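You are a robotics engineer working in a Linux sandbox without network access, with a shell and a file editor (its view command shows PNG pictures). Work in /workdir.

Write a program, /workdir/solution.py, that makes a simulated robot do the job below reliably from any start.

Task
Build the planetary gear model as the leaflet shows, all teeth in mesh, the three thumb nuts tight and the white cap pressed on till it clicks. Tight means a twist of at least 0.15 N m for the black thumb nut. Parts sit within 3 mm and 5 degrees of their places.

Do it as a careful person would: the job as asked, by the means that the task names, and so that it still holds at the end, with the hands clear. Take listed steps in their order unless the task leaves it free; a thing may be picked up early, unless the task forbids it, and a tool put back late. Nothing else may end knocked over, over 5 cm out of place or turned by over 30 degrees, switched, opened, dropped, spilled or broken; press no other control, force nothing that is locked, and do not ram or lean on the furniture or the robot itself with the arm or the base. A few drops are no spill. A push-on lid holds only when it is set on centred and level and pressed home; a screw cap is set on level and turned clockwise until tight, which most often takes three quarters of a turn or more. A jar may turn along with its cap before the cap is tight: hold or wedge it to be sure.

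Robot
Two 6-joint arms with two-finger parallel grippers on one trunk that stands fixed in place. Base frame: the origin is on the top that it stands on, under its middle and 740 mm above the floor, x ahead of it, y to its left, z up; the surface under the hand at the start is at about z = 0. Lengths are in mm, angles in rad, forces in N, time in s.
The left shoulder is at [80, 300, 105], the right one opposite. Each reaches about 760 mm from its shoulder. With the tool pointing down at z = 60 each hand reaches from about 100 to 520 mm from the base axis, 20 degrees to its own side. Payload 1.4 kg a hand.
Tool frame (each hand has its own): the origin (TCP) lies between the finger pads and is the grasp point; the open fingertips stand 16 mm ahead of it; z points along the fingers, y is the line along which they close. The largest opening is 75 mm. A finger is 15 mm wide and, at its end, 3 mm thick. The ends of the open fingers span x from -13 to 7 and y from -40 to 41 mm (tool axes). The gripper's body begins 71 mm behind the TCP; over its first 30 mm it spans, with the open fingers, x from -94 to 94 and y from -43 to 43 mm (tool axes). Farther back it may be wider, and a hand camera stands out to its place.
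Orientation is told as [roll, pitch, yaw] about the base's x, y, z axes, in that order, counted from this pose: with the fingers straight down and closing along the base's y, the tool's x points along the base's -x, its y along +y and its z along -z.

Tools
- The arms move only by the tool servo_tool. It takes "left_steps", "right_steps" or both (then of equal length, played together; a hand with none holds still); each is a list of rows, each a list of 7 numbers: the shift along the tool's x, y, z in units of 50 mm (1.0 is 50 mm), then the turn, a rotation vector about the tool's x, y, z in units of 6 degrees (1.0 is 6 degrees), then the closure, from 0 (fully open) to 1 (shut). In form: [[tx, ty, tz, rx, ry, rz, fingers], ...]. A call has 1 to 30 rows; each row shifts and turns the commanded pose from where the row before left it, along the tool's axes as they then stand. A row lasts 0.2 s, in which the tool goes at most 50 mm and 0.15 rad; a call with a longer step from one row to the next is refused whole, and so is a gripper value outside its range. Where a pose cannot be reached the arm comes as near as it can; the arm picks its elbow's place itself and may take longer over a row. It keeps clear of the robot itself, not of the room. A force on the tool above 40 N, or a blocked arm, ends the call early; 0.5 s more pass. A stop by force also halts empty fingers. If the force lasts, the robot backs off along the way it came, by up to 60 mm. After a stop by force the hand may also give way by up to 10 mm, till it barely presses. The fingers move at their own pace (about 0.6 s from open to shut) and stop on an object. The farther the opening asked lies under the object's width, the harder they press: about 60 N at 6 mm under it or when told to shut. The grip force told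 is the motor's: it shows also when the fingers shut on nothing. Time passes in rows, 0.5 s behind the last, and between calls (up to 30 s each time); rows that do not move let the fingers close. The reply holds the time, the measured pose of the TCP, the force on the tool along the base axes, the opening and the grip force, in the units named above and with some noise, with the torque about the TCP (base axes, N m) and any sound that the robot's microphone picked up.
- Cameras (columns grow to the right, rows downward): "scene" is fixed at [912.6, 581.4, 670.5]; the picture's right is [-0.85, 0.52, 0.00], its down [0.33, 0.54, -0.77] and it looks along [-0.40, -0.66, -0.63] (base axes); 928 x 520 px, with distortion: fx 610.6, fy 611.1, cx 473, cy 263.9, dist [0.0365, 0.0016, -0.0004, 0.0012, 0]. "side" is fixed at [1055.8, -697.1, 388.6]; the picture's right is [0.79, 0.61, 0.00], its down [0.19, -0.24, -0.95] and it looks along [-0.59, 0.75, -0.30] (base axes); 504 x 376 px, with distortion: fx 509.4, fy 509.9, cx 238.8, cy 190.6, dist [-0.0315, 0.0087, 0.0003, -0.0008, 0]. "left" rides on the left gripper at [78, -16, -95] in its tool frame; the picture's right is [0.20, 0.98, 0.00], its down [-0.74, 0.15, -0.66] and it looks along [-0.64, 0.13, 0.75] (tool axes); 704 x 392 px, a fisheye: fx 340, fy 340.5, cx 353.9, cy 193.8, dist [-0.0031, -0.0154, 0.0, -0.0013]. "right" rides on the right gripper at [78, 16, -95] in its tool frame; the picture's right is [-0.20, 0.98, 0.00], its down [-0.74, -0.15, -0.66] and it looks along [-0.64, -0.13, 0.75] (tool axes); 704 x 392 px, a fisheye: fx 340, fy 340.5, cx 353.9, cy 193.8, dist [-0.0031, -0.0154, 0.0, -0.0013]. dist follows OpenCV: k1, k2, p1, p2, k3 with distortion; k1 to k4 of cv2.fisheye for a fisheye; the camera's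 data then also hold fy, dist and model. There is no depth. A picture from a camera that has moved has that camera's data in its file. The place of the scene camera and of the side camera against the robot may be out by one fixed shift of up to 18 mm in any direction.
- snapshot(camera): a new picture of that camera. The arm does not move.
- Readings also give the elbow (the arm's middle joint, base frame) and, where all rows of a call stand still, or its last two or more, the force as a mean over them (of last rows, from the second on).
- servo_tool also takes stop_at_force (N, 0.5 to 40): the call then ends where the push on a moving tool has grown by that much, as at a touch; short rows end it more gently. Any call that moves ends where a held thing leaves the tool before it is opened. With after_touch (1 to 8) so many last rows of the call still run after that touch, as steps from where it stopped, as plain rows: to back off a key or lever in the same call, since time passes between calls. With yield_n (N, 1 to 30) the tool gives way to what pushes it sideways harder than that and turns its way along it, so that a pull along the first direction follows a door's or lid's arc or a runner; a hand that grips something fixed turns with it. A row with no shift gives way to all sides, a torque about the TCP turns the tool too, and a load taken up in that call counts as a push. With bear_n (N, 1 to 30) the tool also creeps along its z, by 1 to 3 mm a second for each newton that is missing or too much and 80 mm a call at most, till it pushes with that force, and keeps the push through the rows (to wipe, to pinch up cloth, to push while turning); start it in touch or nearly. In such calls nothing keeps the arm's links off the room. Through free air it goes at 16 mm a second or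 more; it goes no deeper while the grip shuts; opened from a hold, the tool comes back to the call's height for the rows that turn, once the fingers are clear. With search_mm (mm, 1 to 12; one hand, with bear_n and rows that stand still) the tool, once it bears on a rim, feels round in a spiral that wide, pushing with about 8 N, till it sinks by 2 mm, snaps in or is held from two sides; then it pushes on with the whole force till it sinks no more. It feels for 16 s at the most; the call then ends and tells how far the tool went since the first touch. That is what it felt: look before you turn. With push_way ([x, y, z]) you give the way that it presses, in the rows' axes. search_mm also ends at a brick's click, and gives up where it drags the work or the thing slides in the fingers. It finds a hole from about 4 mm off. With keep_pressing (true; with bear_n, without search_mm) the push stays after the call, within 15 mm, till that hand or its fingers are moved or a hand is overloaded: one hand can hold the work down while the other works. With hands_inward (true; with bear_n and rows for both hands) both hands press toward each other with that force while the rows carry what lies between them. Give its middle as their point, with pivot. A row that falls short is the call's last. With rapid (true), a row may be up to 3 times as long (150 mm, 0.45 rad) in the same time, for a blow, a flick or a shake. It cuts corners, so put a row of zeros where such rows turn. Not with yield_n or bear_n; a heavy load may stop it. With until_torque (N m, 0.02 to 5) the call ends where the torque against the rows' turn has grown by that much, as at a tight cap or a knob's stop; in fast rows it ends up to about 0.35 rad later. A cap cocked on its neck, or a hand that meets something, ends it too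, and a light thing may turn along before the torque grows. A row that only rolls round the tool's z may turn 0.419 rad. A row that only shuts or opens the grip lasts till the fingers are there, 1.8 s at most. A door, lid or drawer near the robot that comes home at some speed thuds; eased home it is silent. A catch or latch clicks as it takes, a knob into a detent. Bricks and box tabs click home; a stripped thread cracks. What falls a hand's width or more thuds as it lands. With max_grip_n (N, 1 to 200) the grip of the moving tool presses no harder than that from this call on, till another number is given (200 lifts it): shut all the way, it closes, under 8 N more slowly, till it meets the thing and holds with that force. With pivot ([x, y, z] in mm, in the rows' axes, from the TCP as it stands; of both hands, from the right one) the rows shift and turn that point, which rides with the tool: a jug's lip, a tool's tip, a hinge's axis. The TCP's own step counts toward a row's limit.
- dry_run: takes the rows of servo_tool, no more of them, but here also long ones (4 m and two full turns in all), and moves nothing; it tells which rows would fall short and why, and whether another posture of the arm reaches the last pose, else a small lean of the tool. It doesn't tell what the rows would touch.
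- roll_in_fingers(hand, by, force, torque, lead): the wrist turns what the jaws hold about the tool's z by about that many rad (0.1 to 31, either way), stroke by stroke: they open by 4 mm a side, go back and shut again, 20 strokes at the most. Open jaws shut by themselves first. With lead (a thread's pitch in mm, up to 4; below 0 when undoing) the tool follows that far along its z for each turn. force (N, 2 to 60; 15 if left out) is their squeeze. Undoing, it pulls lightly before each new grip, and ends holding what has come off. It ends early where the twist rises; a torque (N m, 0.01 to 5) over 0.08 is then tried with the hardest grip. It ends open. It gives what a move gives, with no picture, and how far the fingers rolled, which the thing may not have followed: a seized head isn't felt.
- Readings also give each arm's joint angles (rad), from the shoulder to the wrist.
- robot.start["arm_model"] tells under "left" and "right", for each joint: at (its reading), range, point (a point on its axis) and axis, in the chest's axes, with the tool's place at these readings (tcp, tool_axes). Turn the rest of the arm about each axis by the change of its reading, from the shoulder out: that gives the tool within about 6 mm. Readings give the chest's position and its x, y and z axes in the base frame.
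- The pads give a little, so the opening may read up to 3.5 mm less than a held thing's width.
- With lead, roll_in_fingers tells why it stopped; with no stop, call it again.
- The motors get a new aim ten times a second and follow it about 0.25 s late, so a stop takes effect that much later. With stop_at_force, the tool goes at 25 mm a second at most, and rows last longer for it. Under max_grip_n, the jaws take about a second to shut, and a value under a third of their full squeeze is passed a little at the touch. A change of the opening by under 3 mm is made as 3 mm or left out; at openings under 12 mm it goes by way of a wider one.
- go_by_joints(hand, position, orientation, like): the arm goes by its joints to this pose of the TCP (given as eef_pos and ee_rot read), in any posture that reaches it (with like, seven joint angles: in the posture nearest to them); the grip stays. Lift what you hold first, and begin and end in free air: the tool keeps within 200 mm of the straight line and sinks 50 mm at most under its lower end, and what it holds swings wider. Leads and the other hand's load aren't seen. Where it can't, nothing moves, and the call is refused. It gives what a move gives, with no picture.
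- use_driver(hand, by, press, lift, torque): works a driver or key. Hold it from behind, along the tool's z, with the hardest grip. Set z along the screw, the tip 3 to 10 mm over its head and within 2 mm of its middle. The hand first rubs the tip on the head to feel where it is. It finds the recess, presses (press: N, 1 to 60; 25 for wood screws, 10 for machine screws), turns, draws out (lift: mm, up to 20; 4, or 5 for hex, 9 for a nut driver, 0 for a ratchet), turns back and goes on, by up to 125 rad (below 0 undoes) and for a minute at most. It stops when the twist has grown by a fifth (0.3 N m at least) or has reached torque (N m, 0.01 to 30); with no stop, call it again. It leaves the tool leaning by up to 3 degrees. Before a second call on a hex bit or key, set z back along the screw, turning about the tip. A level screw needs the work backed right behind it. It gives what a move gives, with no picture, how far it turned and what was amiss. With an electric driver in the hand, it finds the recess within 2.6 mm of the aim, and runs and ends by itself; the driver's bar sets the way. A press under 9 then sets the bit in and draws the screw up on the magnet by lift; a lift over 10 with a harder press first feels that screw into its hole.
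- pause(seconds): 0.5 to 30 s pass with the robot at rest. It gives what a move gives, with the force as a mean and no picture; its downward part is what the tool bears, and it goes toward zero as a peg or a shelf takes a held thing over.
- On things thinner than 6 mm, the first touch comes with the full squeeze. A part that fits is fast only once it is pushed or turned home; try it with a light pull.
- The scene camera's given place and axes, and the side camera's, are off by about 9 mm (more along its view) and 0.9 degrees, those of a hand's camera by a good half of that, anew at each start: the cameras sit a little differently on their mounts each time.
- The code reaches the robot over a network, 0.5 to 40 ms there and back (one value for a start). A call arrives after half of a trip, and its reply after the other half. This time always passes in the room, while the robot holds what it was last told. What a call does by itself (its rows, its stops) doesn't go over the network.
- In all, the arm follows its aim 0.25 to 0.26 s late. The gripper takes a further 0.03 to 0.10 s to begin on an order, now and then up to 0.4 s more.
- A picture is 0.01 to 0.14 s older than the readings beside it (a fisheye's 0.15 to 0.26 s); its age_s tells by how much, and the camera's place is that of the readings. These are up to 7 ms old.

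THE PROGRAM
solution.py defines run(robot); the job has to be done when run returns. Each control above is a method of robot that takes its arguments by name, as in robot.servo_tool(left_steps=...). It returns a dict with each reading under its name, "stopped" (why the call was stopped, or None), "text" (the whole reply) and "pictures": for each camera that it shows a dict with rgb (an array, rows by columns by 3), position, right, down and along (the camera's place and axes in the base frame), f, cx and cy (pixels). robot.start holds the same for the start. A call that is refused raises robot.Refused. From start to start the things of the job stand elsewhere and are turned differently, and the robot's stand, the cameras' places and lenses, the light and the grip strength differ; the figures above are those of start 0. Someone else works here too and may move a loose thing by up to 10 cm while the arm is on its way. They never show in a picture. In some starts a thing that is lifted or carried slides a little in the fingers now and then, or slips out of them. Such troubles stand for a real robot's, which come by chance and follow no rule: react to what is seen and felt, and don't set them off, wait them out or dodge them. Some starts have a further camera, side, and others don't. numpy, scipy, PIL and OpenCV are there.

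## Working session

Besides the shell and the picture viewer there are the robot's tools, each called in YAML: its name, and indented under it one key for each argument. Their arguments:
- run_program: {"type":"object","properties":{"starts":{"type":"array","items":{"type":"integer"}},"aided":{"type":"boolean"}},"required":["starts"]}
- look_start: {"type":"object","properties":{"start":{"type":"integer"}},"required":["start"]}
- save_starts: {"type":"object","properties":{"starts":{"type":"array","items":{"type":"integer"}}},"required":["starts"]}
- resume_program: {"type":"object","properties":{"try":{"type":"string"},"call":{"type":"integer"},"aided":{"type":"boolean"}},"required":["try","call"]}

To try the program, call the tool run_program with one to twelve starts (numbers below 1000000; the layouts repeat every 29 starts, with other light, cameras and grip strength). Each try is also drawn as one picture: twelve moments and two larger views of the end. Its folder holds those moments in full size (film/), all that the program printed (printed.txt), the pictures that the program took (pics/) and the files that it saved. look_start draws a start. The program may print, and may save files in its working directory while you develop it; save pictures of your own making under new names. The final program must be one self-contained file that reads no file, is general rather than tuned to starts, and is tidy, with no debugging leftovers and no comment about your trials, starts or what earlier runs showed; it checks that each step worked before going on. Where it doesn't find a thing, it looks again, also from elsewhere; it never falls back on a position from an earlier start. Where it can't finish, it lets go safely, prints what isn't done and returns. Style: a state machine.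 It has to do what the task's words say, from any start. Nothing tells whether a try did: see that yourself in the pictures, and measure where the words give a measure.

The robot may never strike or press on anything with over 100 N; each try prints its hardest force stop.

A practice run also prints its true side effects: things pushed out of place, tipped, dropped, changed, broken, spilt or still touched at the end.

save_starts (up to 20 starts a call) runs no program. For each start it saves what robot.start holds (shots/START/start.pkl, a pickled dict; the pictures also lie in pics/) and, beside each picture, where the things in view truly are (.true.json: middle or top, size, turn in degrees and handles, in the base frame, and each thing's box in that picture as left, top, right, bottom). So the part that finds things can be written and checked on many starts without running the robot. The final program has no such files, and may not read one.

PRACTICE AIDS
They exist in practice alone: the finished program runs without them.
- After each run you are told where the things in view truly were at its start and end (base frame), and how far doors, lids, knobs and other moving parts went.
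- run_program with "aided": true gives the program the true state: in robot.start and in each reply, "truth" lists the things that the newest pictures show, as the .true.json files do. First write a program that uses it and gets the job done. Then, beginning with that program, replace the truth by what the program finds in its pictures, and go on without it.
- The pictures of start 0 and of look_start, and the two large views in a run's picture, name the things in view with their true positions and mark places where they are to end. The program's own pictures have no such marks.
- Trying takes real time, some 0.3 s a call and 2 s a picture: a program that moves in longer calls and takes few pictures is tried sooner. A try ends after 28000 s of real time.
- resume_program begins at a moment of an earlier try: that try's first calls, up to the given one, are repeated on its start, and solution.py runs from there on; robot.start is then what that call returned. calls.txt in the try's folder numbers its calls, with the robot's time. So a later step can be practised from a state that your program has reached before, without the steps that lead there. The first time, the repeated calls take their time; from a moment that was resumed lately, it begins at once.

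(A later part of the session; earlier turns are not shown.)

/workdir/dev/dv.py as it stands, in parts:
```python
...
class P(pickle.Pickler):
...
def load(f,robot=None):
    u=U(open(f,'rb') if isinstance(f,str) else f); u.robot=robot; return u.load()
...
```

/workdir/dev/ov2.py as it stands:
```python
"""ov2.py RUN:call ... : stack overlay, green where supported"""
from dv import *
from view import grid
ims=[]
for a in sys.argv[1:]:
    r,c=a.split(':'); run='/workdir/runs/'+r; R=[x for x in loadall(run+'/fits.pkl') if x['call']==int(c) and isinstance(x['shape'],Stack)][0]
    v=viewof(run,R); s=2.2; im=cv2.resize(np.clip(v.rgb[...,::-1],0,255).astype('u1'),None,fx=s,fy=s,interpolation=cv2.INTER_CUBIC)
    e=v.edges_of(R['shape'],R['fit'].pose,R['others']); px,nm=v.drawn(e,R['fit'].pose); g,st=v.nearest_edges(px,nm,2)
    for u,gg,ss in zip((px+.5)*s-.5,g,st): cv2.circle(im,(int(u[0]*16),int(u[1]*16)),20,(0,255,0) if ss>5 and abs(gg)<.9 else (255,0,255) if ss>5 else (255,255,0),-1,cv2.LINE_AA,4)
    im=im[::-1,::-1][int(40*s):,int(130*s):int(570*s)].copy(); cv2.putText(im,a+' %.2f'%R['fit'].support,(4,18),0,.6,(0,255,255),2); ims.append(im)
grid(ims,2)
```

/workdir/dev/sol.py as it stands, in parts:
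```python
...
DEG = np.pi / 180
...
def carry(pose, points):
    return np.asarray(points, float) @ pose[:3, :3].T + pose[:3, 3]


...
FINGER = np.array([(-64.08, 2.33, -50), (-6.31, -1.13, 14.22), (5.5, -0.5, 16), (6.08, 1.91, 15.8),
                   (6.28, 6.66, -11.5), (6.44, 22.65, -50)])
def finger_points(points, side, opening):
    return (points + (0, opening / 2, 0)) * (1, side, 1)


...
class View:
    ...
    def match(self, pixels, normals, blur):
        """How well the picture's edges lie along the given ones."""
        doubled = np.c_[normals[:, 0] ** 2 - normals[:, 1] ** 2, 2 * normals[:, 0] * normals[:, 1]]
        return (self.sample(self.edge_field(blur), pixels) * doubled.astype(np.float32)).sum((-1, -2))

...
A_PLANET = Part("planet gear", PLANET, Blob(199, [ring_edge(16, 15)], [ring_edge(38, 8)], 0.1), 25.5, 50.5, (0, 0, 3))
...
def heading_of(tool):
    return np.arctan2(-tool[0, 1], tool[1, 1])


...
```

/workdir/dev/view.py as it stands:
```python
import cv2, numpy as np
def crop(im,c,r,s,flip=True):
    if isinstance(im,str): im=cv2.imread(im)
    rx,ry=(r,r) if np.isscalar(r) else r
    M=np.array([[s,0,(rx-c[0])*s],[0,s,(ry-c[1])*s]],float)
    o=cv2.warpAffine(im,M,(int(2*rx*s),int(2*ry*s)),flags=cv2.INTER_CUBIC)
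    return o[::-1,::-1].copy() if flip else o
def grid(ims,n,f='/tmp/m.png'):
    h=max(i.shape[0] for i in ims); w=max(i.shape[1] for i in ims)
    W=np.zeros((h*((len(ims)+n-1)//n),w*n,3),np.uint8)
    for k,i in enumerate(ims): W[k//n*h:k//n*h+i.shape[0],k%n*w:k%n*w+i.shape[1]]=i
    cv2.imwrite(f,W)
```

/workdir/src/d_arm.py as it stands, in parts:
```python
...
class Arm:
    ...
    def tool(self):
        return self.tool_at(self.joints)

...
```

```bash
cd /workdir; cmp <(cat src/[a-z]_*.py) dev/sol_025.py && echo same; for a in "bearing 22 30" "bearing 18 25" "planet 20.5 28" "sun 11 19" "carrier 41 49" "thumb 41 49" "white 63 71" "wheel 55.5 63" "ring 20.5 28"; do echo "== $a"; python3 dev/gate.py 022,023,024,025 $a 2>&1 | cut -c1-170 | head -7; done
```

```text
same
== bearing 22 30
n 45 ok 10
ok hover mean [ 0.57  0.03 24.58  0.37 -0.1  -0.24] sd [0.18 0.35 1.48 0.3  0.49 1.31]
    after mean [-0.37 -0.05 17.21  1.36 -0.13 -0.27] sd [0.19 0.27 1.8  0.46 1.02 1.34]
fail hover mean [ 0.66  0.13 25.8   0.44  0.32 -0.13] sd [0.27 0.44 0.98 0.36 0.5  1.03]
    after mean [-0.45 -0.18 19.01  1.51  0.75 -0.13] sd [0.19 0.22 0.3  0.34 0.95 1.03]
seated [-0.45 -0.23  2.04  0.24  0.28  0.1 ] [0.31 0.26 0.28 0.25 0.25 0.81]
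== bearing 18 25
n 27 ok 1
ok hover mean [ 0.69  0.54 23.35  0.45  0.49  1.3 ] sd [0. 0. 0. 0. 0. 0.]
    after mean [-0.44 -0.25 13.56  1.71  1.13  1.3 ] sd [0. 0. 0. 0. 0. 0.]
fail hover mean [ 0.56  0.17 22.72  0.32  0.05 -0.01] sd [0.22 0.39 1.63 0.61 0.64 1.13]
    after mean [-0.46 -0.13 16.57  1.23  0.31 -0.02] sd [0.17 0.23 1.84 0.64 1.01 1.15]
seated [-0.45 -0.23  2.04  0.24  0.28  0.1 ] [0.31 0.26 0.28 0.25 0.25 0.81]
== planet 20.5 28
n 57 ok 38
ok hover mean [ 0.5   0.29 24.05  0.19  0.24  0.33] sd [0.5  0.47 1.22 0.51 0.56 1.2 ]
    after mean [-0.42 -0.27  8.58  1.6   1.25  0.31] sd [1.78 0.46 2.81 0.74 0.72 1.29]
fail hover mean [ 0.68  0.61 23.58  0.21  0.31 -0.04] sd [0.39 0.45 1.04 0.69 0.59 0.98]
    after mean [ 0.92  0.71 19.68  0.55  0.6   0.01] sd [1.22 0.62 0.96 0.72 0.53 1.  ]
seated [-0.37 -0.03  3.18  0.    0.02 -0.2 ] [2.4  0.52 1.45 0.51 0.77 0.94]
== sun 11 19
n 12 ok 11
ok hover mean [ 0.48 -0.32 14.76  0.38 -0.5   0.04] sd [0.62 0.67 1.31 0.35 0.16 0.85]
    after mean [-0.21  0.16  4.34  1.18 -1.07 -0.02] sd [0.23 0.16 1.4  0.35 0.15 0.8 ]
fail hover mean [-0.87  1.01 15.87  0.84 -0.73  0.5 ] sd [0. 0. 0. 0. 0. 0.]
    after mean [-0.18  0.4   9.12  1.11 -0.89  0.6 ] sd [0. 0. 0. 0. 0. 0.]
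seated [-0.17  0.05  3.02  0.04 -0.11  0.25] [0.24 0.17 0.33 0.22 0.17 0.54]
== carrier 41 49
n 69 ok 10
ok hover mean [-0.11 -0.34 44.31  0.23 -0.17 -0.06] sd [0.51 0.25 1.18 0.57 0.39 0.21]
    after mean [-1.    0.33 26.52  1.41 -1.57 -0.05] sd [0.53 0.28 2.27 0.47 0.48 0.23]
fail hover mean [ 0.91  0.93 43.8  -0.02  0.09  0.14] sd [0.99 1.4  1.28 0.77 0.79 0.39]
    after mean [ 0.78  0.76 40.35  0.23  0.06  0.07] sd [1.07 1.21 0.45 0.76 0.95 0.43]
seated [-0.81  0.01 20.98 -0.18  0.04  0.  ] [0.65 0.35 0.47 0.44 0.34 0.18]
== thumb 41 49
n 35 ok 27
ok hover mean [ 0.41 -0.33 44.64  0.2  -0.21 -0.07] sd [0.36 0.37 1.15 0.56 0.56 0.99]
    after mean [-0.19 -0.04 32.88  0.65 -0.53  0.12] sd [0.59 0.37 1.   0.29 0.38 1.22]
fail hover mean [ 0.69 -0.38 45.44  0.24 -0.41  0.36] sd [0.28 0.3  1.02 0.35 0.14 1.14]
    after mean [ 0.   -0.12 38.76  0.91 -0.87  0.52] sd [0.33 0.23 0.27 0.58 0.32 1.46]
seated [-0.12 -0.01 32.75  0.46 -0.24  0.45] [0.74 0.47 1.75 0.3  0.48 1.42]
== white 63 71
/workdir/dev/gate.py:22: RuntimeWarning: Mean of empty slice.
  print(t,'hover mean',R[k,:6].mean(0),'sd',R[k,:6].std(0)); print('    after mean',R[k,6:12].mean(0),'sd',R[k,6:12].std(0))
numpy/_core/_methods.py:136: RuntimeWarning: invalid value encountered in d
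  ret = um.true_divide(
numpy/_core/_methods.py:222: RuntimeWarning: Degrees of freedom <= 0 for sl
  ret = _var(a, axis=axis, dtype=dtype, out=out, ddof=ddof,
numpy/_core/_methods.py:180: RuntimeWarning: invalid value encountered in d
== wheel 55.5 63
/workdir/dev/gate.py:22: RuntimeWarning: Mean of empty slice.
  print(t,'hover mean',R[k,:6].mean(0),'sd',R[k,:6].std(0)); print('    after mean',R[k,6:12].mean(0),'sd',R[k,6:12].std(0))
numpy/_core/_methods.py:136: RuntimeWarning: invalid value encountered in d
  ret = um.true_divide(
numpy/_core/_methods.py:222: RuntimeWarning: Degrees of freedom <= 0 for sl
  ret = _var(a, axis=axis, dtype=dtype, out=out, ddof=ddof,
numpy/_core/_methods.py:180: RuntimeWarning: invalid value encountered in d
== ring 20.5 28
n 78 ok 29
ok hover mean [ 0.46  0.43 22.36  0.   -0.08  0.17] sd [0.51 0.46 1.26 0.71 0.67 0.91]
    after mean [-0.51 -0.47  9.55  1.16  0.87  0.26] sd [0.54 0.37 5.74 0.78 0.64 0.93]
fail hover mean [ 0.42 -0.16 25.26  0.35  0.19 -0.07] sd [0.67 0.81 1.55 0.55 0.63 0.94]
    after mean [-0.46 -0.49 18.88  1.18  0.52 -0.09] sd [0.58 1.   0.75 0.96 1.06 0.95]
seated [-0.46 -0.23  1.97  0.22  0.18  0.3 ] [0.48 0.36 0.72 0.23 0.24 0.75]
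```

```bash
cd /workdir; grep -h "not anchored" runs/025*/printed.txt | cut -c1-200 | sort | uniq -c | head; grep -h "^   anchor" runs/025_start2[56]/printed.txt | cut -c1-120 | head -30; grep -hc "^   anchor" runs/025*/printed.txt; cat dev/sub.py
```

```text
   anchor right False [ 0.47  0.23 -0.05 -0.23 -0.23  1.06] dt 2.2
   anchor left False [ 0.73  0.05 -0.14 -0.19 -0.36  0.1 ] dt 0.6
   anchor right False [  1.74  -0.14   0.92 -11.     2.08  -0.02] dt 0.7
   anchor left False [-0.6   2.12 -3.74  2.16 -1.62 -0.1 ] dt 0.9
   anchor left False [ 0.12 -0.08 -0.13 -0.08 -0.04  0.01] dt 0.7
   anchor left False [ 2.26 -0.26 -0.17 -0.03 -0.08 -1.98] dt 0.7
   anchor left False [ 0.71 -0.25 -0.22 -0.09 -1.58 -0.1 ] dt 0.7
   anchor left False [ 0.83 -0.21 -0.04 -0.47 -0.31 -1.89] dt 0.7
   anchor left False [ 0.41  0.11  0.08  0.03 -0.12  0.03] dt 0.7
   anchor left False [ 0.55 -0.23 21.22  0.43 -1.55 -3.14] dt 0.7
   anchor right False [ 0.12  0.2   0.09 -0.06 -2.06  0.02] dt 2.1
   anchor left False [ 0.88 -0.14  0.51 -1.38 -1.45 -0.15] dt 0.7
   anchor left False [-1.02 -0.14 -0.57 -0.42 -0.35 -1.89] dt 0.7
   anchor left False [-0.74 -0.22  0.54 -1.36 -2.41 -3.95] dt 0.7
   anchor left False [-0.65  0.12 -0.6   0.31 -0.44  0.1 ] dt 0.7
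   anchor left False [ 0.35 -0.38  0.21  0.42 -0.09 -1.01] dt 0.7
   anchor left False [ 0.74 -0.26 -0.13 -0.01 -0.21  0.05] dt 0.7
   anchor left False [ 0.05  0.08  0.04  0.   -2.02 -2.  ] dt 0.7
6
10
8
10
9
8
8
7
def sub(path,old,new,n=1):
    path={'a':'a_geometry','b':'b_shapes','c':'c_vision','d':'d_arm','e':'e_parts','f':'f_builder'}.get(path) and '/workdir/src/%s.py'%{'a':'a_geometry','b':'b_shapes','c':'c_vision','d':'d_arm','e':'e_parts','f':'f_builder'}[path] or path
    s=open(path).read(); assert s.count(old)>=1,(path,old); assert n!=1 or s.count(old)==1,('many',old); open(path,'w').write(s.replace(old,new))
```

```bash
cd /workdir; grep -n "carrier does not show" runs/025_start25/printed.txt; grep -n "^## " runs/025_start25/printed.txt | grep -i "carrier\|ring" | head -40 | cut -c1-100
```

```text
618:carry_part: the carrier does not show in the fingers
626:carry_part: the carrier does not show in the fingers
26:## 35 change_arms bearing [-45.   0.] t=48 real=68
36:## 60 find_part bearing [-45.   0.] t=93 real=116
38:## 63 find_part bearing [-45.   0.] t=97 real=123
40:## 66 take_part bearing [-45.   0.] t=101 real=126
45:## 77 carry_part bearing [-45.   0.] t=113 real=162
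49:## 80 line_up bearing [-45.   0.] t=119 real=170
54:## 84 pass_gate bearing [-45.   0.] t=122 real=176
58:## 89 line_up bearing [-45.   0.] t=127 real=184
63:## 95 pass_gate bearing [-45.   0.] t=132 real=191
67:## 100 line_up bearing [-45.   0.] t=137 real=208
68:## 100 push_home bearing [-45.   0.] t=137 real=208
72:## 105 let_go bearing [-45.   0.] t=143 real=237
76:## 109 choose_job bearing [-45.   0.] t=147 real=245
77:## 109 find_part bearing [ 22.5  -38.97] t=147 real=245
79:## 112 take_part bearing [ 22.5  -38.97] t=153 real=251
84:## 125 carry_part bearing [ 22.5  -38.97] t=168 real=294
88:## 128 line_up bearing [ 22.5  -38.97] t=173 real=303
90:## 130 pass_gate bearing [ 22.5  -38.97] t=175 real=306
94:## 135 line_up bearing [ 22.5  -38.97] t=180 real=314
99:## 138 line_up bearing [ 22.5  -38.97] t=182 real=321
100:## 138 push_home bearing [ 22.5  -38.97] t=182 real=321
104:## 143 let_go bearing [ 22.5  -38.97] t=188 real=350
108:## 147 choose_job bearing [ 22.5  -38.97] t=192 real=356
109:## 147 change_arms bearing [22.5  38.97] t=192 real=356
124:## 186 find_part bearing [22.5  38.97] t=265 real=434
126:## 189 take_part bearing [22.5  38.97] t=269 real=439
131:## 201 carry_part bearing [22.5  38.97] t=283 real=478
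135:## 204 line_up bearing [22.5  38.97] t=287 real=485
140:## 211 pass_gate bearing [22.5  38.97] t=294 real=496
144:## 216 line_up bearing [22.5  38.97] t=299 real=502
149:## 225 pass_gate bearing [22.5  38.97] t=306 real=513
153:## 230 line_up bearing [22.5  38.97] t=311 real=530
154:## 230 push_home bearing [22.5  38.97] t=311 real=530
158:## 235 let_go bearing [22.5  38.97] t=317 real=560
162:## 239 choose_job bearing [22.5  38.97] t=322 real=566
163:## 239 look_round bearing [0 0] t=322 real=566
164:## 244 choose_job bearing [0 0] t=331 real=576
165:## 244 change_arms bearing [0 0] t=331 real=576
177:## 274 find_part bearing [0 0] t=388 real=634
179:## 277 take_part bearing [0 0] t=392 real=637
```

```bash
cd /workdir; sed -n 604,650p runs/025_start25/printed.txt | sed 's/ base \[460. -20.  34.\]//; s/  */ /g' | cut -c1-190
```

```text
 #918 CARRIER 1.00/315 [400.88 309.43 17.43] d[9.44 1.21 0.43] [ 0.13 0.29 -1.55]
## 918 find_part carrier [0 0] t=1140 real=2490
 #921 CARRIER 1.00/311 [401.06 311.42 17.74] d[-0.24 -6.49 0.74] [ 0.17 -0.22 8.64]
## 921 take_part carrier [0 0] t=1143 real=2494
 #924 CARRIER 0.99/240 [400.98 311.04 17.67] d[-0.3 0.25 -0.08] [ 0.05 -0.32 0.05]
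 settle True 1 [-0.01 -0.9 0.1 ] [-0.24 -1. -0.18] q2 2.09
 # grip 12.9 47.5
 #930 CARRIER 1.00/174 [402. 312.19 28.11] d[ 0.95 -0.8 -0.06] [-0.01 -0.43 0.18]
## 930 carry_part carrier [0 0] t=1154 real=2505
 #933 STACK 0.42/541 [427.2 8.88 16.11] d[-1.15 5.68 -2.29] [0.62 0.42 0.29]
 #933 STACK 0.76/565 [447.83 12.14 19.28] d[19.53 8.6 0.88] [-0.07 -0.46 -1.71]
 #933 CARRIER 0.43/175 [429.23 0.88 100.37] d[-0.26 0.04 0.24] [ 0.76 -1.56 0.09]
 #933 CARRIER 0.44/163 [434.93 4.99 100.54] d[ 0.39 -6.95 0.39] [ -2.58 -10.29 12.02]
 #933 CARRIER 0.45/155 [435.49 5.54 100.31] d[ 0.59 -7.71 0.16] [ -3.42 -11.85 12.37]
carry_part: the carrier does not show in the fingers
## 933 recover carrier [0 0] t=1159 real=2515
## 935 carry_part carrier [0 0] t=1161 real=2518
 #938 STACK 0.36/527 [429.38 3.41 18.06] d[ 0.95 0.18 -0.34] [ 0.28 -0.08 -0.37]
 #938 STACK 0.71/567 [448.02 12.52 19.33] d[19.73 8.98 0.93] [-0.09 -0.46 -1.71]
 #938 CARRIER 0.38/182 [426.09 4.48 90.17] d[ 1. 0.29 -2.29] [ 0.56 -3.33 -2.9 ]
 #938 CARRIER 0.40/205 [425.69 6.87 89.76] d[ 3.26 -0.58 -2.72] [ 7.1 -6.63 7.54]
 #938 CARRIER 0.39/180 [437.75 7.18 93.44] d[ -2.56 -11.12 1.03] [-8.12 -7.15 22.03]
carry_part: the carrier does not show in the fingers
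## 938 recover carrier [0 0] t=1164 real=2522
 settle False 5 [26.7 -0.92 -5.07] [-0.17 -7.43 -0. ] q2 2.07
## 949 find_part carrier [0 0] t=1180 real=2568
 #952 CARRIER 0.99/313 [377.58 312.53 16.72] d[11.65 0.14 -0.28] [-2.81 3.71 -1.81]
## 952 take_part carrier [0 0] t=1184 real=2571
 #955 CARRIER 0.92/241 [377.8 312.83 17.48] d[0.21 0.3 0.76] [-2.42 3.41 -0.13]
 settle True 9 [ 0.36 0.39 -0.52] [-0.22 -0.48 -0.02] q2 2.20
 # grip 12.9 47.0
 #969 CARRIER 0.96/186 [377.26 312.35 29.01] d[-1.2 -0.44 0.04] [-2.78 4.22 -0.25]
## 969 carry_part carrier [0 0] t=1201 real=2594
 #972 STACK 0.39/519 [428.14 3.18 19.3 ] d[-0.3 -0.04 0.9 ] [-0.18 -0.09 0.15]
 #972 STACK 0.82/574 [447.74 11.62 19.41] d[19.44 8.08 1.01] [-0.17 -0.5 -1.83]
 #972 CARRIER 0.95/185 [428.48 1.41 101.33] d[-0.17 -0.04 0.08] [0.2 0.08 0.1 ]
 => 972 off [-18.32 -10.7 82.05] tip [-0.08 0.4 ] yaw 1.5 F [-0.8 0.7 0.5] w 12.9 TRUE [-29. -9.] z 80.6 yaw 89.0 tilt 1 base [478. -14. 34.]
## 972 line_up carrier [0 0] t=1206 real=2602
 #975 STACK 0.39/459 [426.93 5.96 15.98] d[-1.46 2.76 -2.42] [0.21 0.45 0.32]
 #975 STACK 0.85/534 [447.73 12.41 19.97] d[19.44 8.87 1.57] [-0.24 -0.37 -1.71]
 #975 CARRIER 0.96/184 [445.09 11.48 95.13] d[-0.03 -0.01 0. ] [ 0.1 0.01 -0.04]
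 => 975 off [-2.07 -1.25 75.18] tip [-0.34 0.33] yaw -0.1 F [-3. 2.2 -1.7] w 12.9 TRUE [-13. 0.] z 74.6 yaw 88.0 tilt 1 base [478. -14. 34.]
 settle True 5 [-0.3 -0.57 -6.11] [-0.62 -0.53 -0.22] q2 0.98
## 980 pass_gate carrier [0 0] t=1215 real=2613
 #985 STACK 0.41/485 [428.97 4.41 18.77] d[0.55 1.18 0.37] [ 0.26 -0.17 0.17]
 #985 STACK 0.76/504 [447.45 11.63 19.69] d[19.15 8.1 1.29] [-0.16 -0.53 -1.74]
 #985 CARRIER 0.97/180 [447.09 13.75 69.3 ] d[ 0.15 0.08 -0.05] [ 0.29 -0.05 0.08]
```

```bash
cd /workdir; python3 dev/ov2.py 025_start25:930 025_start25:933 025_start25:938 025_start25:972 2>&1 | tail -3; python3 dev/tr.py 025_start25 928 950 2>&1 | cut -c1-210
```

```text
    r,c=a.split(':'); run='/workdir/runs/'+r; R=[x for x in loadall(run+'/fits.pkl') if x['call']==int(c) and isinstance(x['shape'],Stack)][0]
                                                ~~~~~~~~~~~~~~~~~~~~~~~~~~~~~~~~~~~~~~~~~~~~~~~~~~~~~~~~~~~~~~~~~~~~~~~~~~~~~~~~~~~~~~~~~~~^^^
IndexError: list index out of range
take_part 921 breakaway [[16.3 45.9 38.  25.8 26.1 20.5]
 [16.6 42.9 34.5 29.9 28.9 23.9]]
928 5 [-80.1 300.8   8.4] h0 l23 dq [  0  -6 -39  53   0   0] lag [  0 -15   1  -3   0   0] F [ 1  0 -1] w 12.9 
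931 17 [-45.8 -10.2  81.1] h2 l24 dq [  726   628 -1186   645   277   711] lag [-1 -2  9 -4  2  8] F [ 2 -1  1] w 12.6 
934 2 [-45.9 -10.3  81.2] h2 l24 dq [0 0 0 0 0 0] lag [ 0 -5 -4 -1  0  0] F [ 0  0 -1] w 12.6 
935 2 [-45.8  -9.9  81.5] h2 l24 dq [-1  0  0  1  0  0] lag [ 1 -5 -4 -2  0  0] F [ 2 -2  1] w 12.6 
936 4 [-48.2  -7.6  73.7] h2 l24 dq [ 0  1 26 -8  0  0] lag [ -1  -3 -16   3   2   7] F [-3  2 -3] w 12.6 
939 2 [-48.4  -8.   73.9] h2 l24 dq [1 0 0 0 0 0] lag [-1 -5 -4  0  0  0] F [-2  2 -1] w 12.6 
940 2 [-48.4  -8.1  74. ] h2 l24 dq [ 0  0 -1  0  0  0] lag [ 0 -5 -6  1  0  0] F [-2  2 -2] w 12.6 
941 17 [-106.3  300.3   13.2] h-0 l19 dq [-728 -670 1174 -540 -284 -712] lag [  1  20 -10 -99  -1   0] F [-5  0  3] w 12.6 
942 2 [-108.3  300.3    6.1] h-0 l18 dq [ 0 24  0  0  0  0] lag [  0  -4  -5 -58   0   0] F [-1 -1  1] w 12.6 
943 2 [-108.7  300.3    3.3] h-0 l18 dq [-1  9  0 -2 -1  0] lag [  1  -2  -5 -57   2   0] F [-1  0  0] w 12.6 
944 2 [-108.8  300.4    3.2] h-0 l18 dq [0 0 0 0 0 0] lag [  0   2  -5 -58  -1  -1] F [-1 -1  1] w 12.6 
945 2 [-108.8  300.1    2.8] h-0 l17 dq [1 2 0 0 0 0] lag [  0   1  -5 -57   1   0] F [0 0 2] w 12.6 
946 2 [-108.8  300.1    2.7] h-0 l17 dq [0 1 0 0 0 0] lag [  0   1  -5 -58   0   0] F [-1  0  2] w 12.6 
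947 7 [-109.9  300.4    0.3] h0 l17 dq [-1 10 -3  5  0  0] lag [ 1 42 -1 -5  0  0] F [-7  1  6] w 12.6 
948 2 [-109.9  300.6    1.6] h0 l17 dq [ 0 -3 -2  3  0  0] lag [ 2 45  0 -9  0  0] F [-1  0  0] w 23.7 
949 7 [-108.9  301.6   26.5] h0 l17 dq [ -3 -28 -72  96   0   0] lag [ 3 -4 -6  5  0  0] F [ 0 -1 -1] w 23.7 
950 8 [-110.1  300.8   46.2] h0 l26 dq [   4 -161  109  -97    2    0] lag [  1  16   0 -12   2   0] F [-2  1  1] w 75.1 
```

View /tmp/m.png

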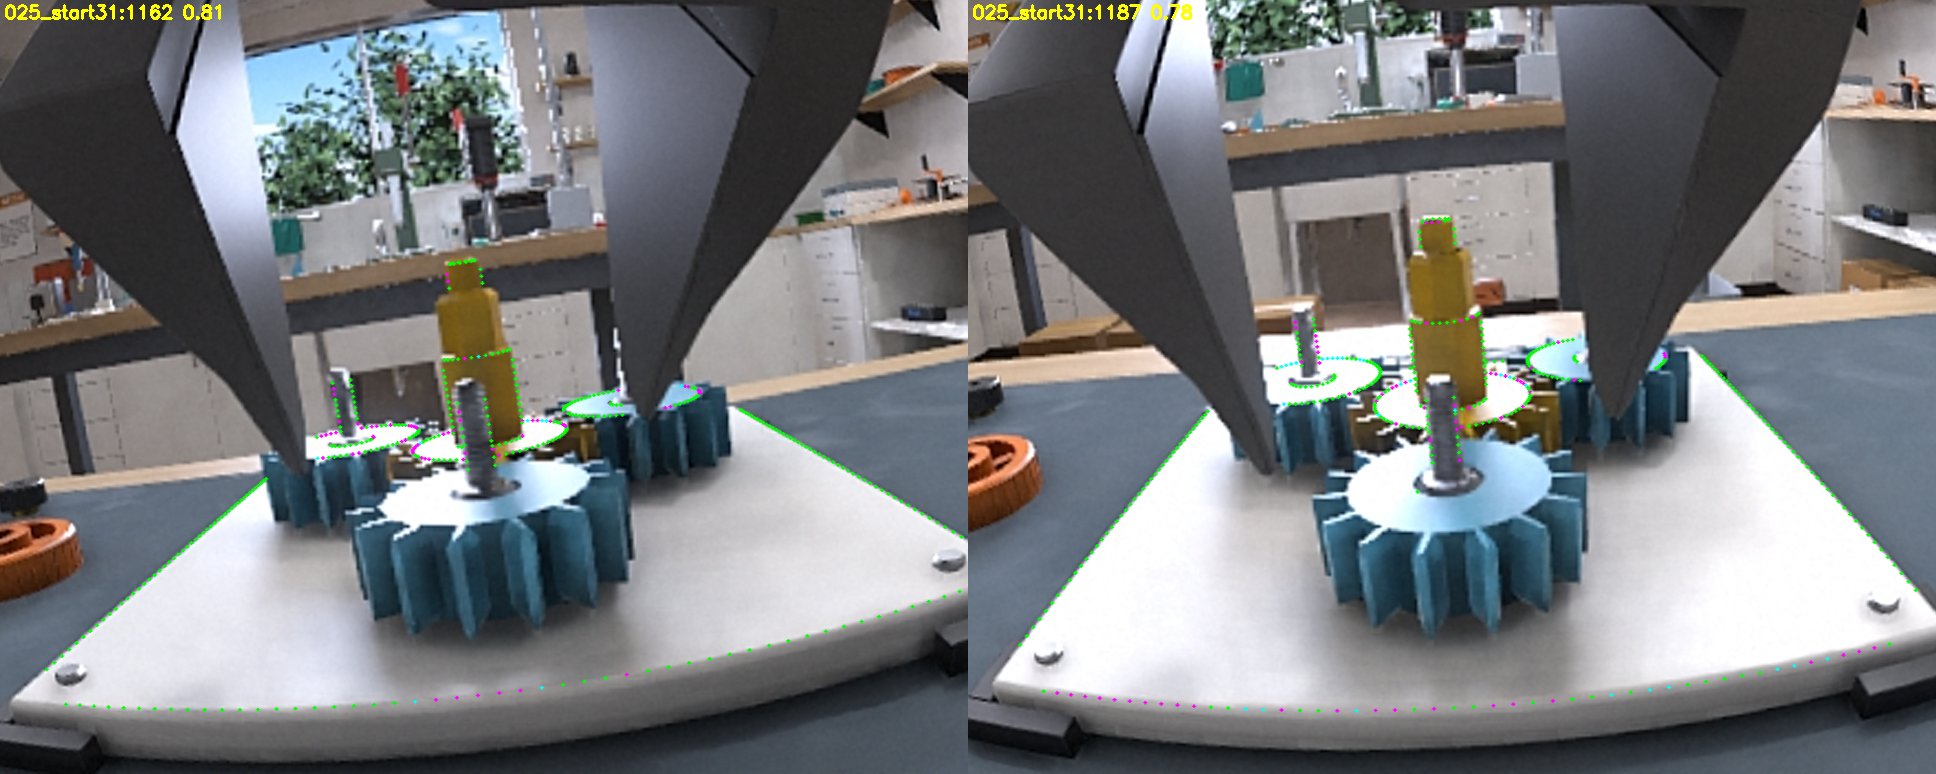

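```bash
cd /workdir; python3 - <<'E'
import cv2,numpy as np
im=[cv2.imread('runs/025_start25/im/%04d.png'%c) for c in (930,933,938,972)]
cv2.imwrite('/tmp/m.png',np.vstack([np.hstack(im[:2]),np.hstack(im[2:])]))
E
```

```text
(no output)
```

View /tmp/m.png

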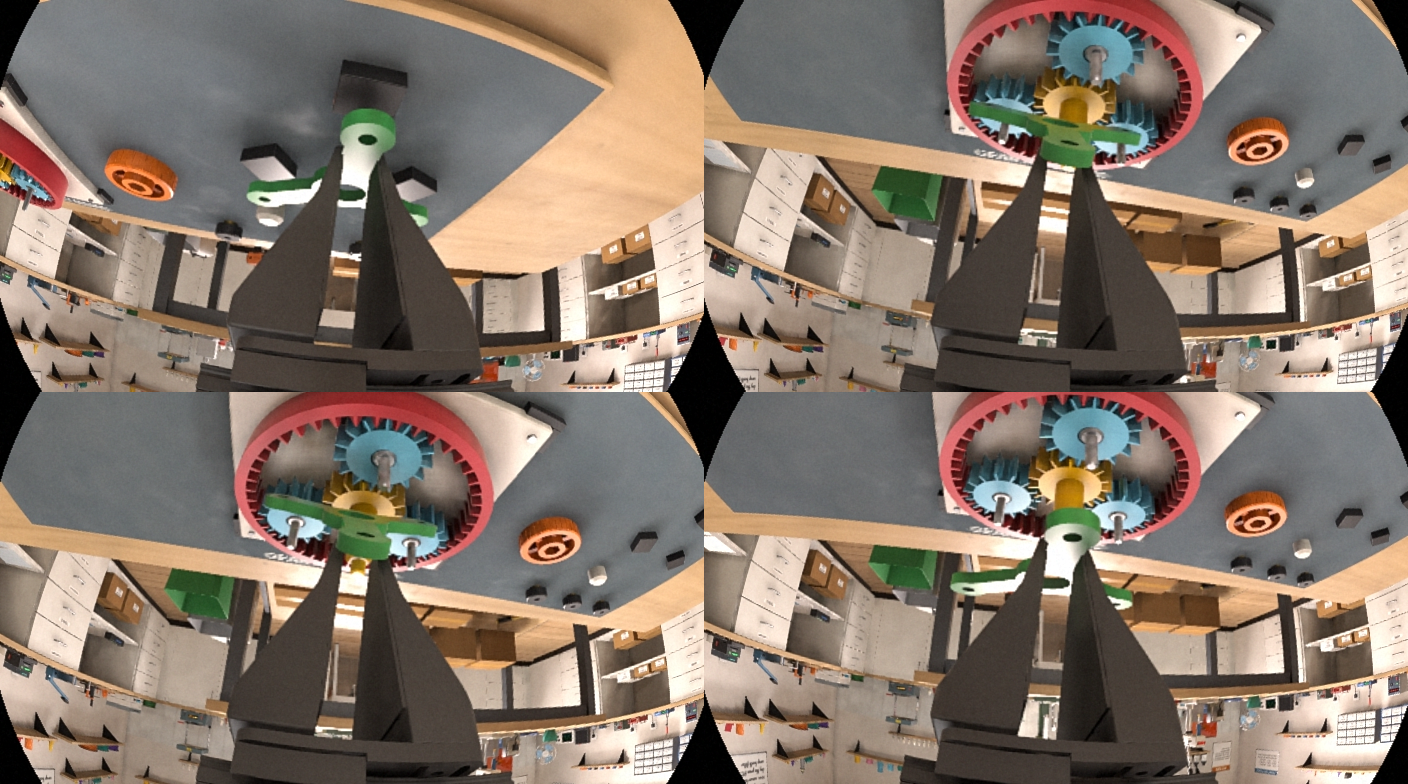

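```bash
cd /workdir; grep -n "does not go home" runs/025_start28/printed.txt | head -3; n=$(grep -n "does not go home" runs/025_start28/printed.txt | head -1 | cut -d: -f1); sed -n "$((n-48)),$((n+8))p" runs/025_start28/printed.txt | grep -v '^    #' | sed 's/ base \[460. -20.  34.\]//; s/  */ /g' | cut -c1-170; python3 - <<'E'
import re,glob,collections
# pushes needed by part
H=collections.defaultdict(list)
for f in sorted(glob.glob('/workdir/runs/025*/printed.txt')):
    cur=None
    for l in open(f):
        m=re.match(r'## (\d+) (\w+) ?([a-z ]*?) ?(\[.*\])? ?t=',l)
        if m:
            if cur is not None: H[part].append(cur)
            cur=[] if m.group(2)=='push_home' else None; part=m.group(3)
        m=re.match(r'\s+=> \d+ off \[\s*(\S+)\s+(\S+)\s+(\S+?)\s*\].*z (\S+) yaw',l)
        if m and cur is not None: cur.append('%.1f/%s'%(float(m.group(3)),m.group(4)))
for p,v in H.items():
    if p in('sun gear','planet gear','hand wheel','white cap','ring gear'): print(p,' | '.join(' '.join(c) for c in v)[:900])
E
```

```text
310:push_home: the planet gear does not go home
 => 413 off [ 0.63 1.94 26.5 ] tip [0.26 0.4 ] yaw 1.2 F [-2.7 -1.1 -1.2] w 49.1 TRUE [0.5 1.97] z 26.6 yaw 150.0 tilt 0 base [461. -20. 34.]
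 settle True 2 [-0.64 -0.12 -7.38] [ 1. -1. -1.] q2 1.33
 => 417 off [ 1.55 0.68 26.51] tip [0.08 0.53] yaw 1.1 F [-1.4 -0.5 -1.5] w 49.1 TRUE [1.5 0.97] z 25.6 yaw 150.0 tilt 0 base [461. -20. 34.]
## 417 pass_gate planet gear [ 22.5 -38.97] t=550 real=908
 => 422 off [-0.44 -0.11 9.23] tip [2.18 1.46] yaw 1.3 F [-2.4 -1.1 -1.2] w 49.1 TRUE [-0.5 -0.03] z 7.6 yaw 150.0 tilt 2 base [461. -20. 34.]
## 422 line_up planet gear [ 22.5 -38.97] t=555 real=925
 settle False 12 [-0.67 -0.06 -7.76] [ 0.91 -1.02 -1.03] q2 1.36
 => 436 off [ 2.22 1. 18.11] tip [-0.15 0.44] yaw 1.0 F [-2.5 -0.5 -2.1] w 49.1 TRUE [1.5 0.97] z 17.6 yaw 150.0 tilt 0 base [461. -20. 34.]
 settle True 3 [ 0.07 -0.09 -7.19] [ 0.93 -1.03 -1.05] q2 1.36
 => 441 off [ 0.78 1.4 16.84] tip [0.3 0.47] yaw 1.1 F [-4.2 -1.2 -2.3] w 49.1 TRUE [0.5 1.97] z 16.6 yaw 150.0 tilt 0 base [461. -20. 34.]
 settle True 2 [-0.11 -0.46 -7.1 ] [ 0.97 -1.02 -1.03] q2 1.36
 => 445 off [ 1.31 0.78 16.91] tip [0.12 0.61] yaw 1.0 F [-3.5 -0.6 -1.5] w 49.1 TRUE [0.5 0.97] z 16.6 yaw 150.0 tilt 0 base [461. -20. 34.]
## 445 pass_gate planet gear [ 22.5 -38.97] t=575 real=960
 => 450 off [ 0.29 -0.45 8.75] tip [1.46 1.17] yaw 1.1 F [3.8 0.3 0.9] w 49.1 TRUE [-0.5 -0.03] z 7.6 yaw 150.0 tilt 1 base [461. -20. 34.]
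## 450 line_up planet gear [ 22.5 -38.97] t=580 real=981
## 450 push_home planet gear [ 22.5 -38.97] t=580 real=981
 => 455 off [ 0.28 -0.28 8.71] tip [-0.01 -0.02] yaw 0.7 F [-4.2 -2.5 -1.3] w 49.1 TRUE [-0.5 -1.03] z 8.6 yaw 150.0 tilt 0 base [461. -19. 34.]
 => 460 off [ 0.11 -0.02 8.11] tip [-0.01 -0.85] yaw 0.7 F [-2.9 -1.1 0.2] w 49.1 TRUE [-0.5 -1.03] z 7.6 yaw 150.0 tilt 1 base [461. -19. 34.]
 => 465 off [-0.04 0.11 7.83] tip [-0. -1.26] yaw 0.8 F [-1.8 -1.7 -0.4] w 49.1 TRUE [-0.5 -1.03] z 6.6 yaw 150.0 tilt 1 base [461. -19. 34.]
 => 470 off [-0.15 0.29 7.69] tip [ 0.04 -1.77] yaw 0.7 F [-3.9 -1.6 0.5] w 49.1 TRUE [-0.5 -1.03] z 6.6 yaw 150.0 tilt 2 base [461. -19. 34.]
 [471] stopped in row 10 (right hand): the arm was blocked (hand on something outside); the commanded pose is now the measured one
 => 475 off [-0.41 0.27 7.25] tip [ 0.19 -2.09] yaw 0.7 F [-0.3 -2.8 4.1] w 49.1 TRUE [-0.5 -1.03] z 5.6 yaw 150.0 tilt 2 base [461. -19. 34.]
 [476] stopped in row 8 (right hand): the arm was blocked (hand on something outside); the commanded pose is now the measured one
 => 480 off [-0.29 0.49 7.23] tip [-0.04 -2.64] yaw 0.6 F [-3.2 -2.8 3.2] w 49.1 TRUE [-0.5 -1.03] z 5.6 yaw 150.0 tilt 3 base [461. -19. 34.]
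push_home: the planet gear does not go home
## 480 recover planet gear [ 22.5 -38.97] t=616 real=1149
## 484 find_part planet gear [ 22.5 -38.97] t=622 real=1173
 anchor right False [-0.9 -1.16 -1.43 0.12 0.38 -0.05] dt 0.8
## 489 take_part planet gear [ 22.5 -38.97] t=626 real=1179
 settle True 2 [ 0.67 0.17 -0.44] [ 0.64 -0.03 -1.16] q2 1.29
sun gear 3.0/2.6 | 3.1/2.6 | 3.0/2.6 | 2.8/2.6 | 2.9/2.6 | 2.9/2.6 | 3.0/2.6 | 3.0/2.6
planet gear 3.0/2.6 | 2.4/2.6 | 3.1/2.6 | 3.0/2.6 | 2.7/2.6 | 3.6/1.6 3.5/1.6 3.2/2.6 | 2.9/2.6 | 2.3/2.6 | 3.5/2.6 3.3/2.6 3.2/2.6 | 3.1/2.6 | 2.6/2.6 | 3.3/2.6 | 8.7/8.6 8.1/7.6 7.8/6.6 7.7/6.6 7.2/5.6 7.2/5.6 | 2.9/2.6 | 2.5/2.6 | 3.1/2.6 | 3.2/2.6 | 2.5/2.6 | 3.4/2.6 3.2/2.6 | 2.8/2.6 | 2.8/2.6 | 3.2/2.6 | 3.2/2.6 | 2.3/2.6 | 2.8/2.6 | 3.2/2.6
ring gear 1.1/0.6 | 0.4/0.6 | 0.7/0.6 | 0.3/0.6 | -0.1/0.6 | 0.6/0.6 | 0.3/0.6 | 1.7/0.6 0.7/0.6
hand wheel 40.8/40.6 | 40.9/40.6 | 41.1/40.6 | 40.8/40.6 | 40.7/40.6 | 41.0/40.6
white cap 54.9/54.6 | 56.1/55.6 54.5/54.6 | 56.0/55.6 54.8/54.6 | 56.8/55.6 55.1/54.6 | 56.1/55.6 54.6/54.6 | 54.8/54.6
```

```bash
cd /workdir; python3 - <<'E'
import cv2,numpy as np,sys
sys.path.insert(0,'dev')
from dv import *
im=[cv2.imread('runs/025_start28/im/%04d.png'%c) for c in (417,460,480,487)]
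im=[i for i in im if i is not None]
im=[cv2.resize(i[20:330,130:600],None,fx=1.6,fy=1.6) for i in im]
while len(im)<4: im.append(im[-1]*0)
cv2.imwrite('/tmp/m.png',np.vstack([np.hstack(im[:2]),np.hstack(im[2:])]))
for st in (24,25,26,27,28,29,30,31):
  for f in sorted(glob.glob('runs/025_start%d/ck/*push_home*'%st)):
    n,name,B=load(f)
    if B.job.part is A_PLANET and B.job.slot[1]<-1:
        T=inv(B.base)@B.arm.tool; P=inv(B.base)@B.arm.tool@B.held
        c=[carry(T,finger_points(FINGER[[1,2]],s,B.arm.opening))-P[:3,3]+(*B.job.slot,2.1) for s in (1,-1)]
        print(st,n,B.arm.side,'h%.0f l%.0f'%(heading_of(T)/DEG,np.arccos(-T[2,2])/DEG),c[0].ravel().round(1),c[1].ravel().round(1))
E
```

```text
24 462 right h101 l32 [ -1.9 -38.4  15.   -0.9 -47.5   7.3] [ 44.3 -29.4  13.9  46.5 -38.2   6.1]
25 477 right h100 l32 [ -1.6 -38.8  15.   -0.8 -47.9   7.3] [ 44.5 -30.4  13.9  46.6 -39.3   6.2]
26 495 right h79 l31 [  0.3 -29.   15.   -2.2 -38.    7.5] [ 46.4 -38.   14.1  45.1 -47.1   6.5]
27 421 right h102 l31 [ -1.9 -38.8  14.8  -0.7 -47.9   7.1] [ 44.1 -29.3  14.2  46.5 -38.1   6.5]
28 450 right h79 l31 [  0.6 -29.   15.1  -2.  -37.8   7.5] [ 46.4 -38.3  14.1  45.1 -47.4   6.5]
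28 498 right h91 l32 [ -1.2 -34.7  15.2  -1.8 -43.8   7.4] [ 45.6 -34.3  15.3  46.3 -43.3   7.5]
29 524 right h102 l39 [ -1.2 -40.1  17.1  -0.5 -48.2   8.3] [ 44.7 -30.1  15.3  46.7 -37.9   6.4]
30 507 right h79 l33 [  0.3 -28.2  15.5  -2.1 -36.8   7.5] [ 46.5 -37.4  14.7  45.2 -46.2   6.7]
31 426 right h101 l40 [ -1.4 -39.9  17.4  -0.7 -47.9   8.5] [ 44.6 -31.1  16.3  46.5 -38.8   7.4][ WARN:0@0.135] global loadsave.cpp:275 findDecoder imread_('runs/025_start28/im/0487.png'): can't open/read file: check file path/integrity
```

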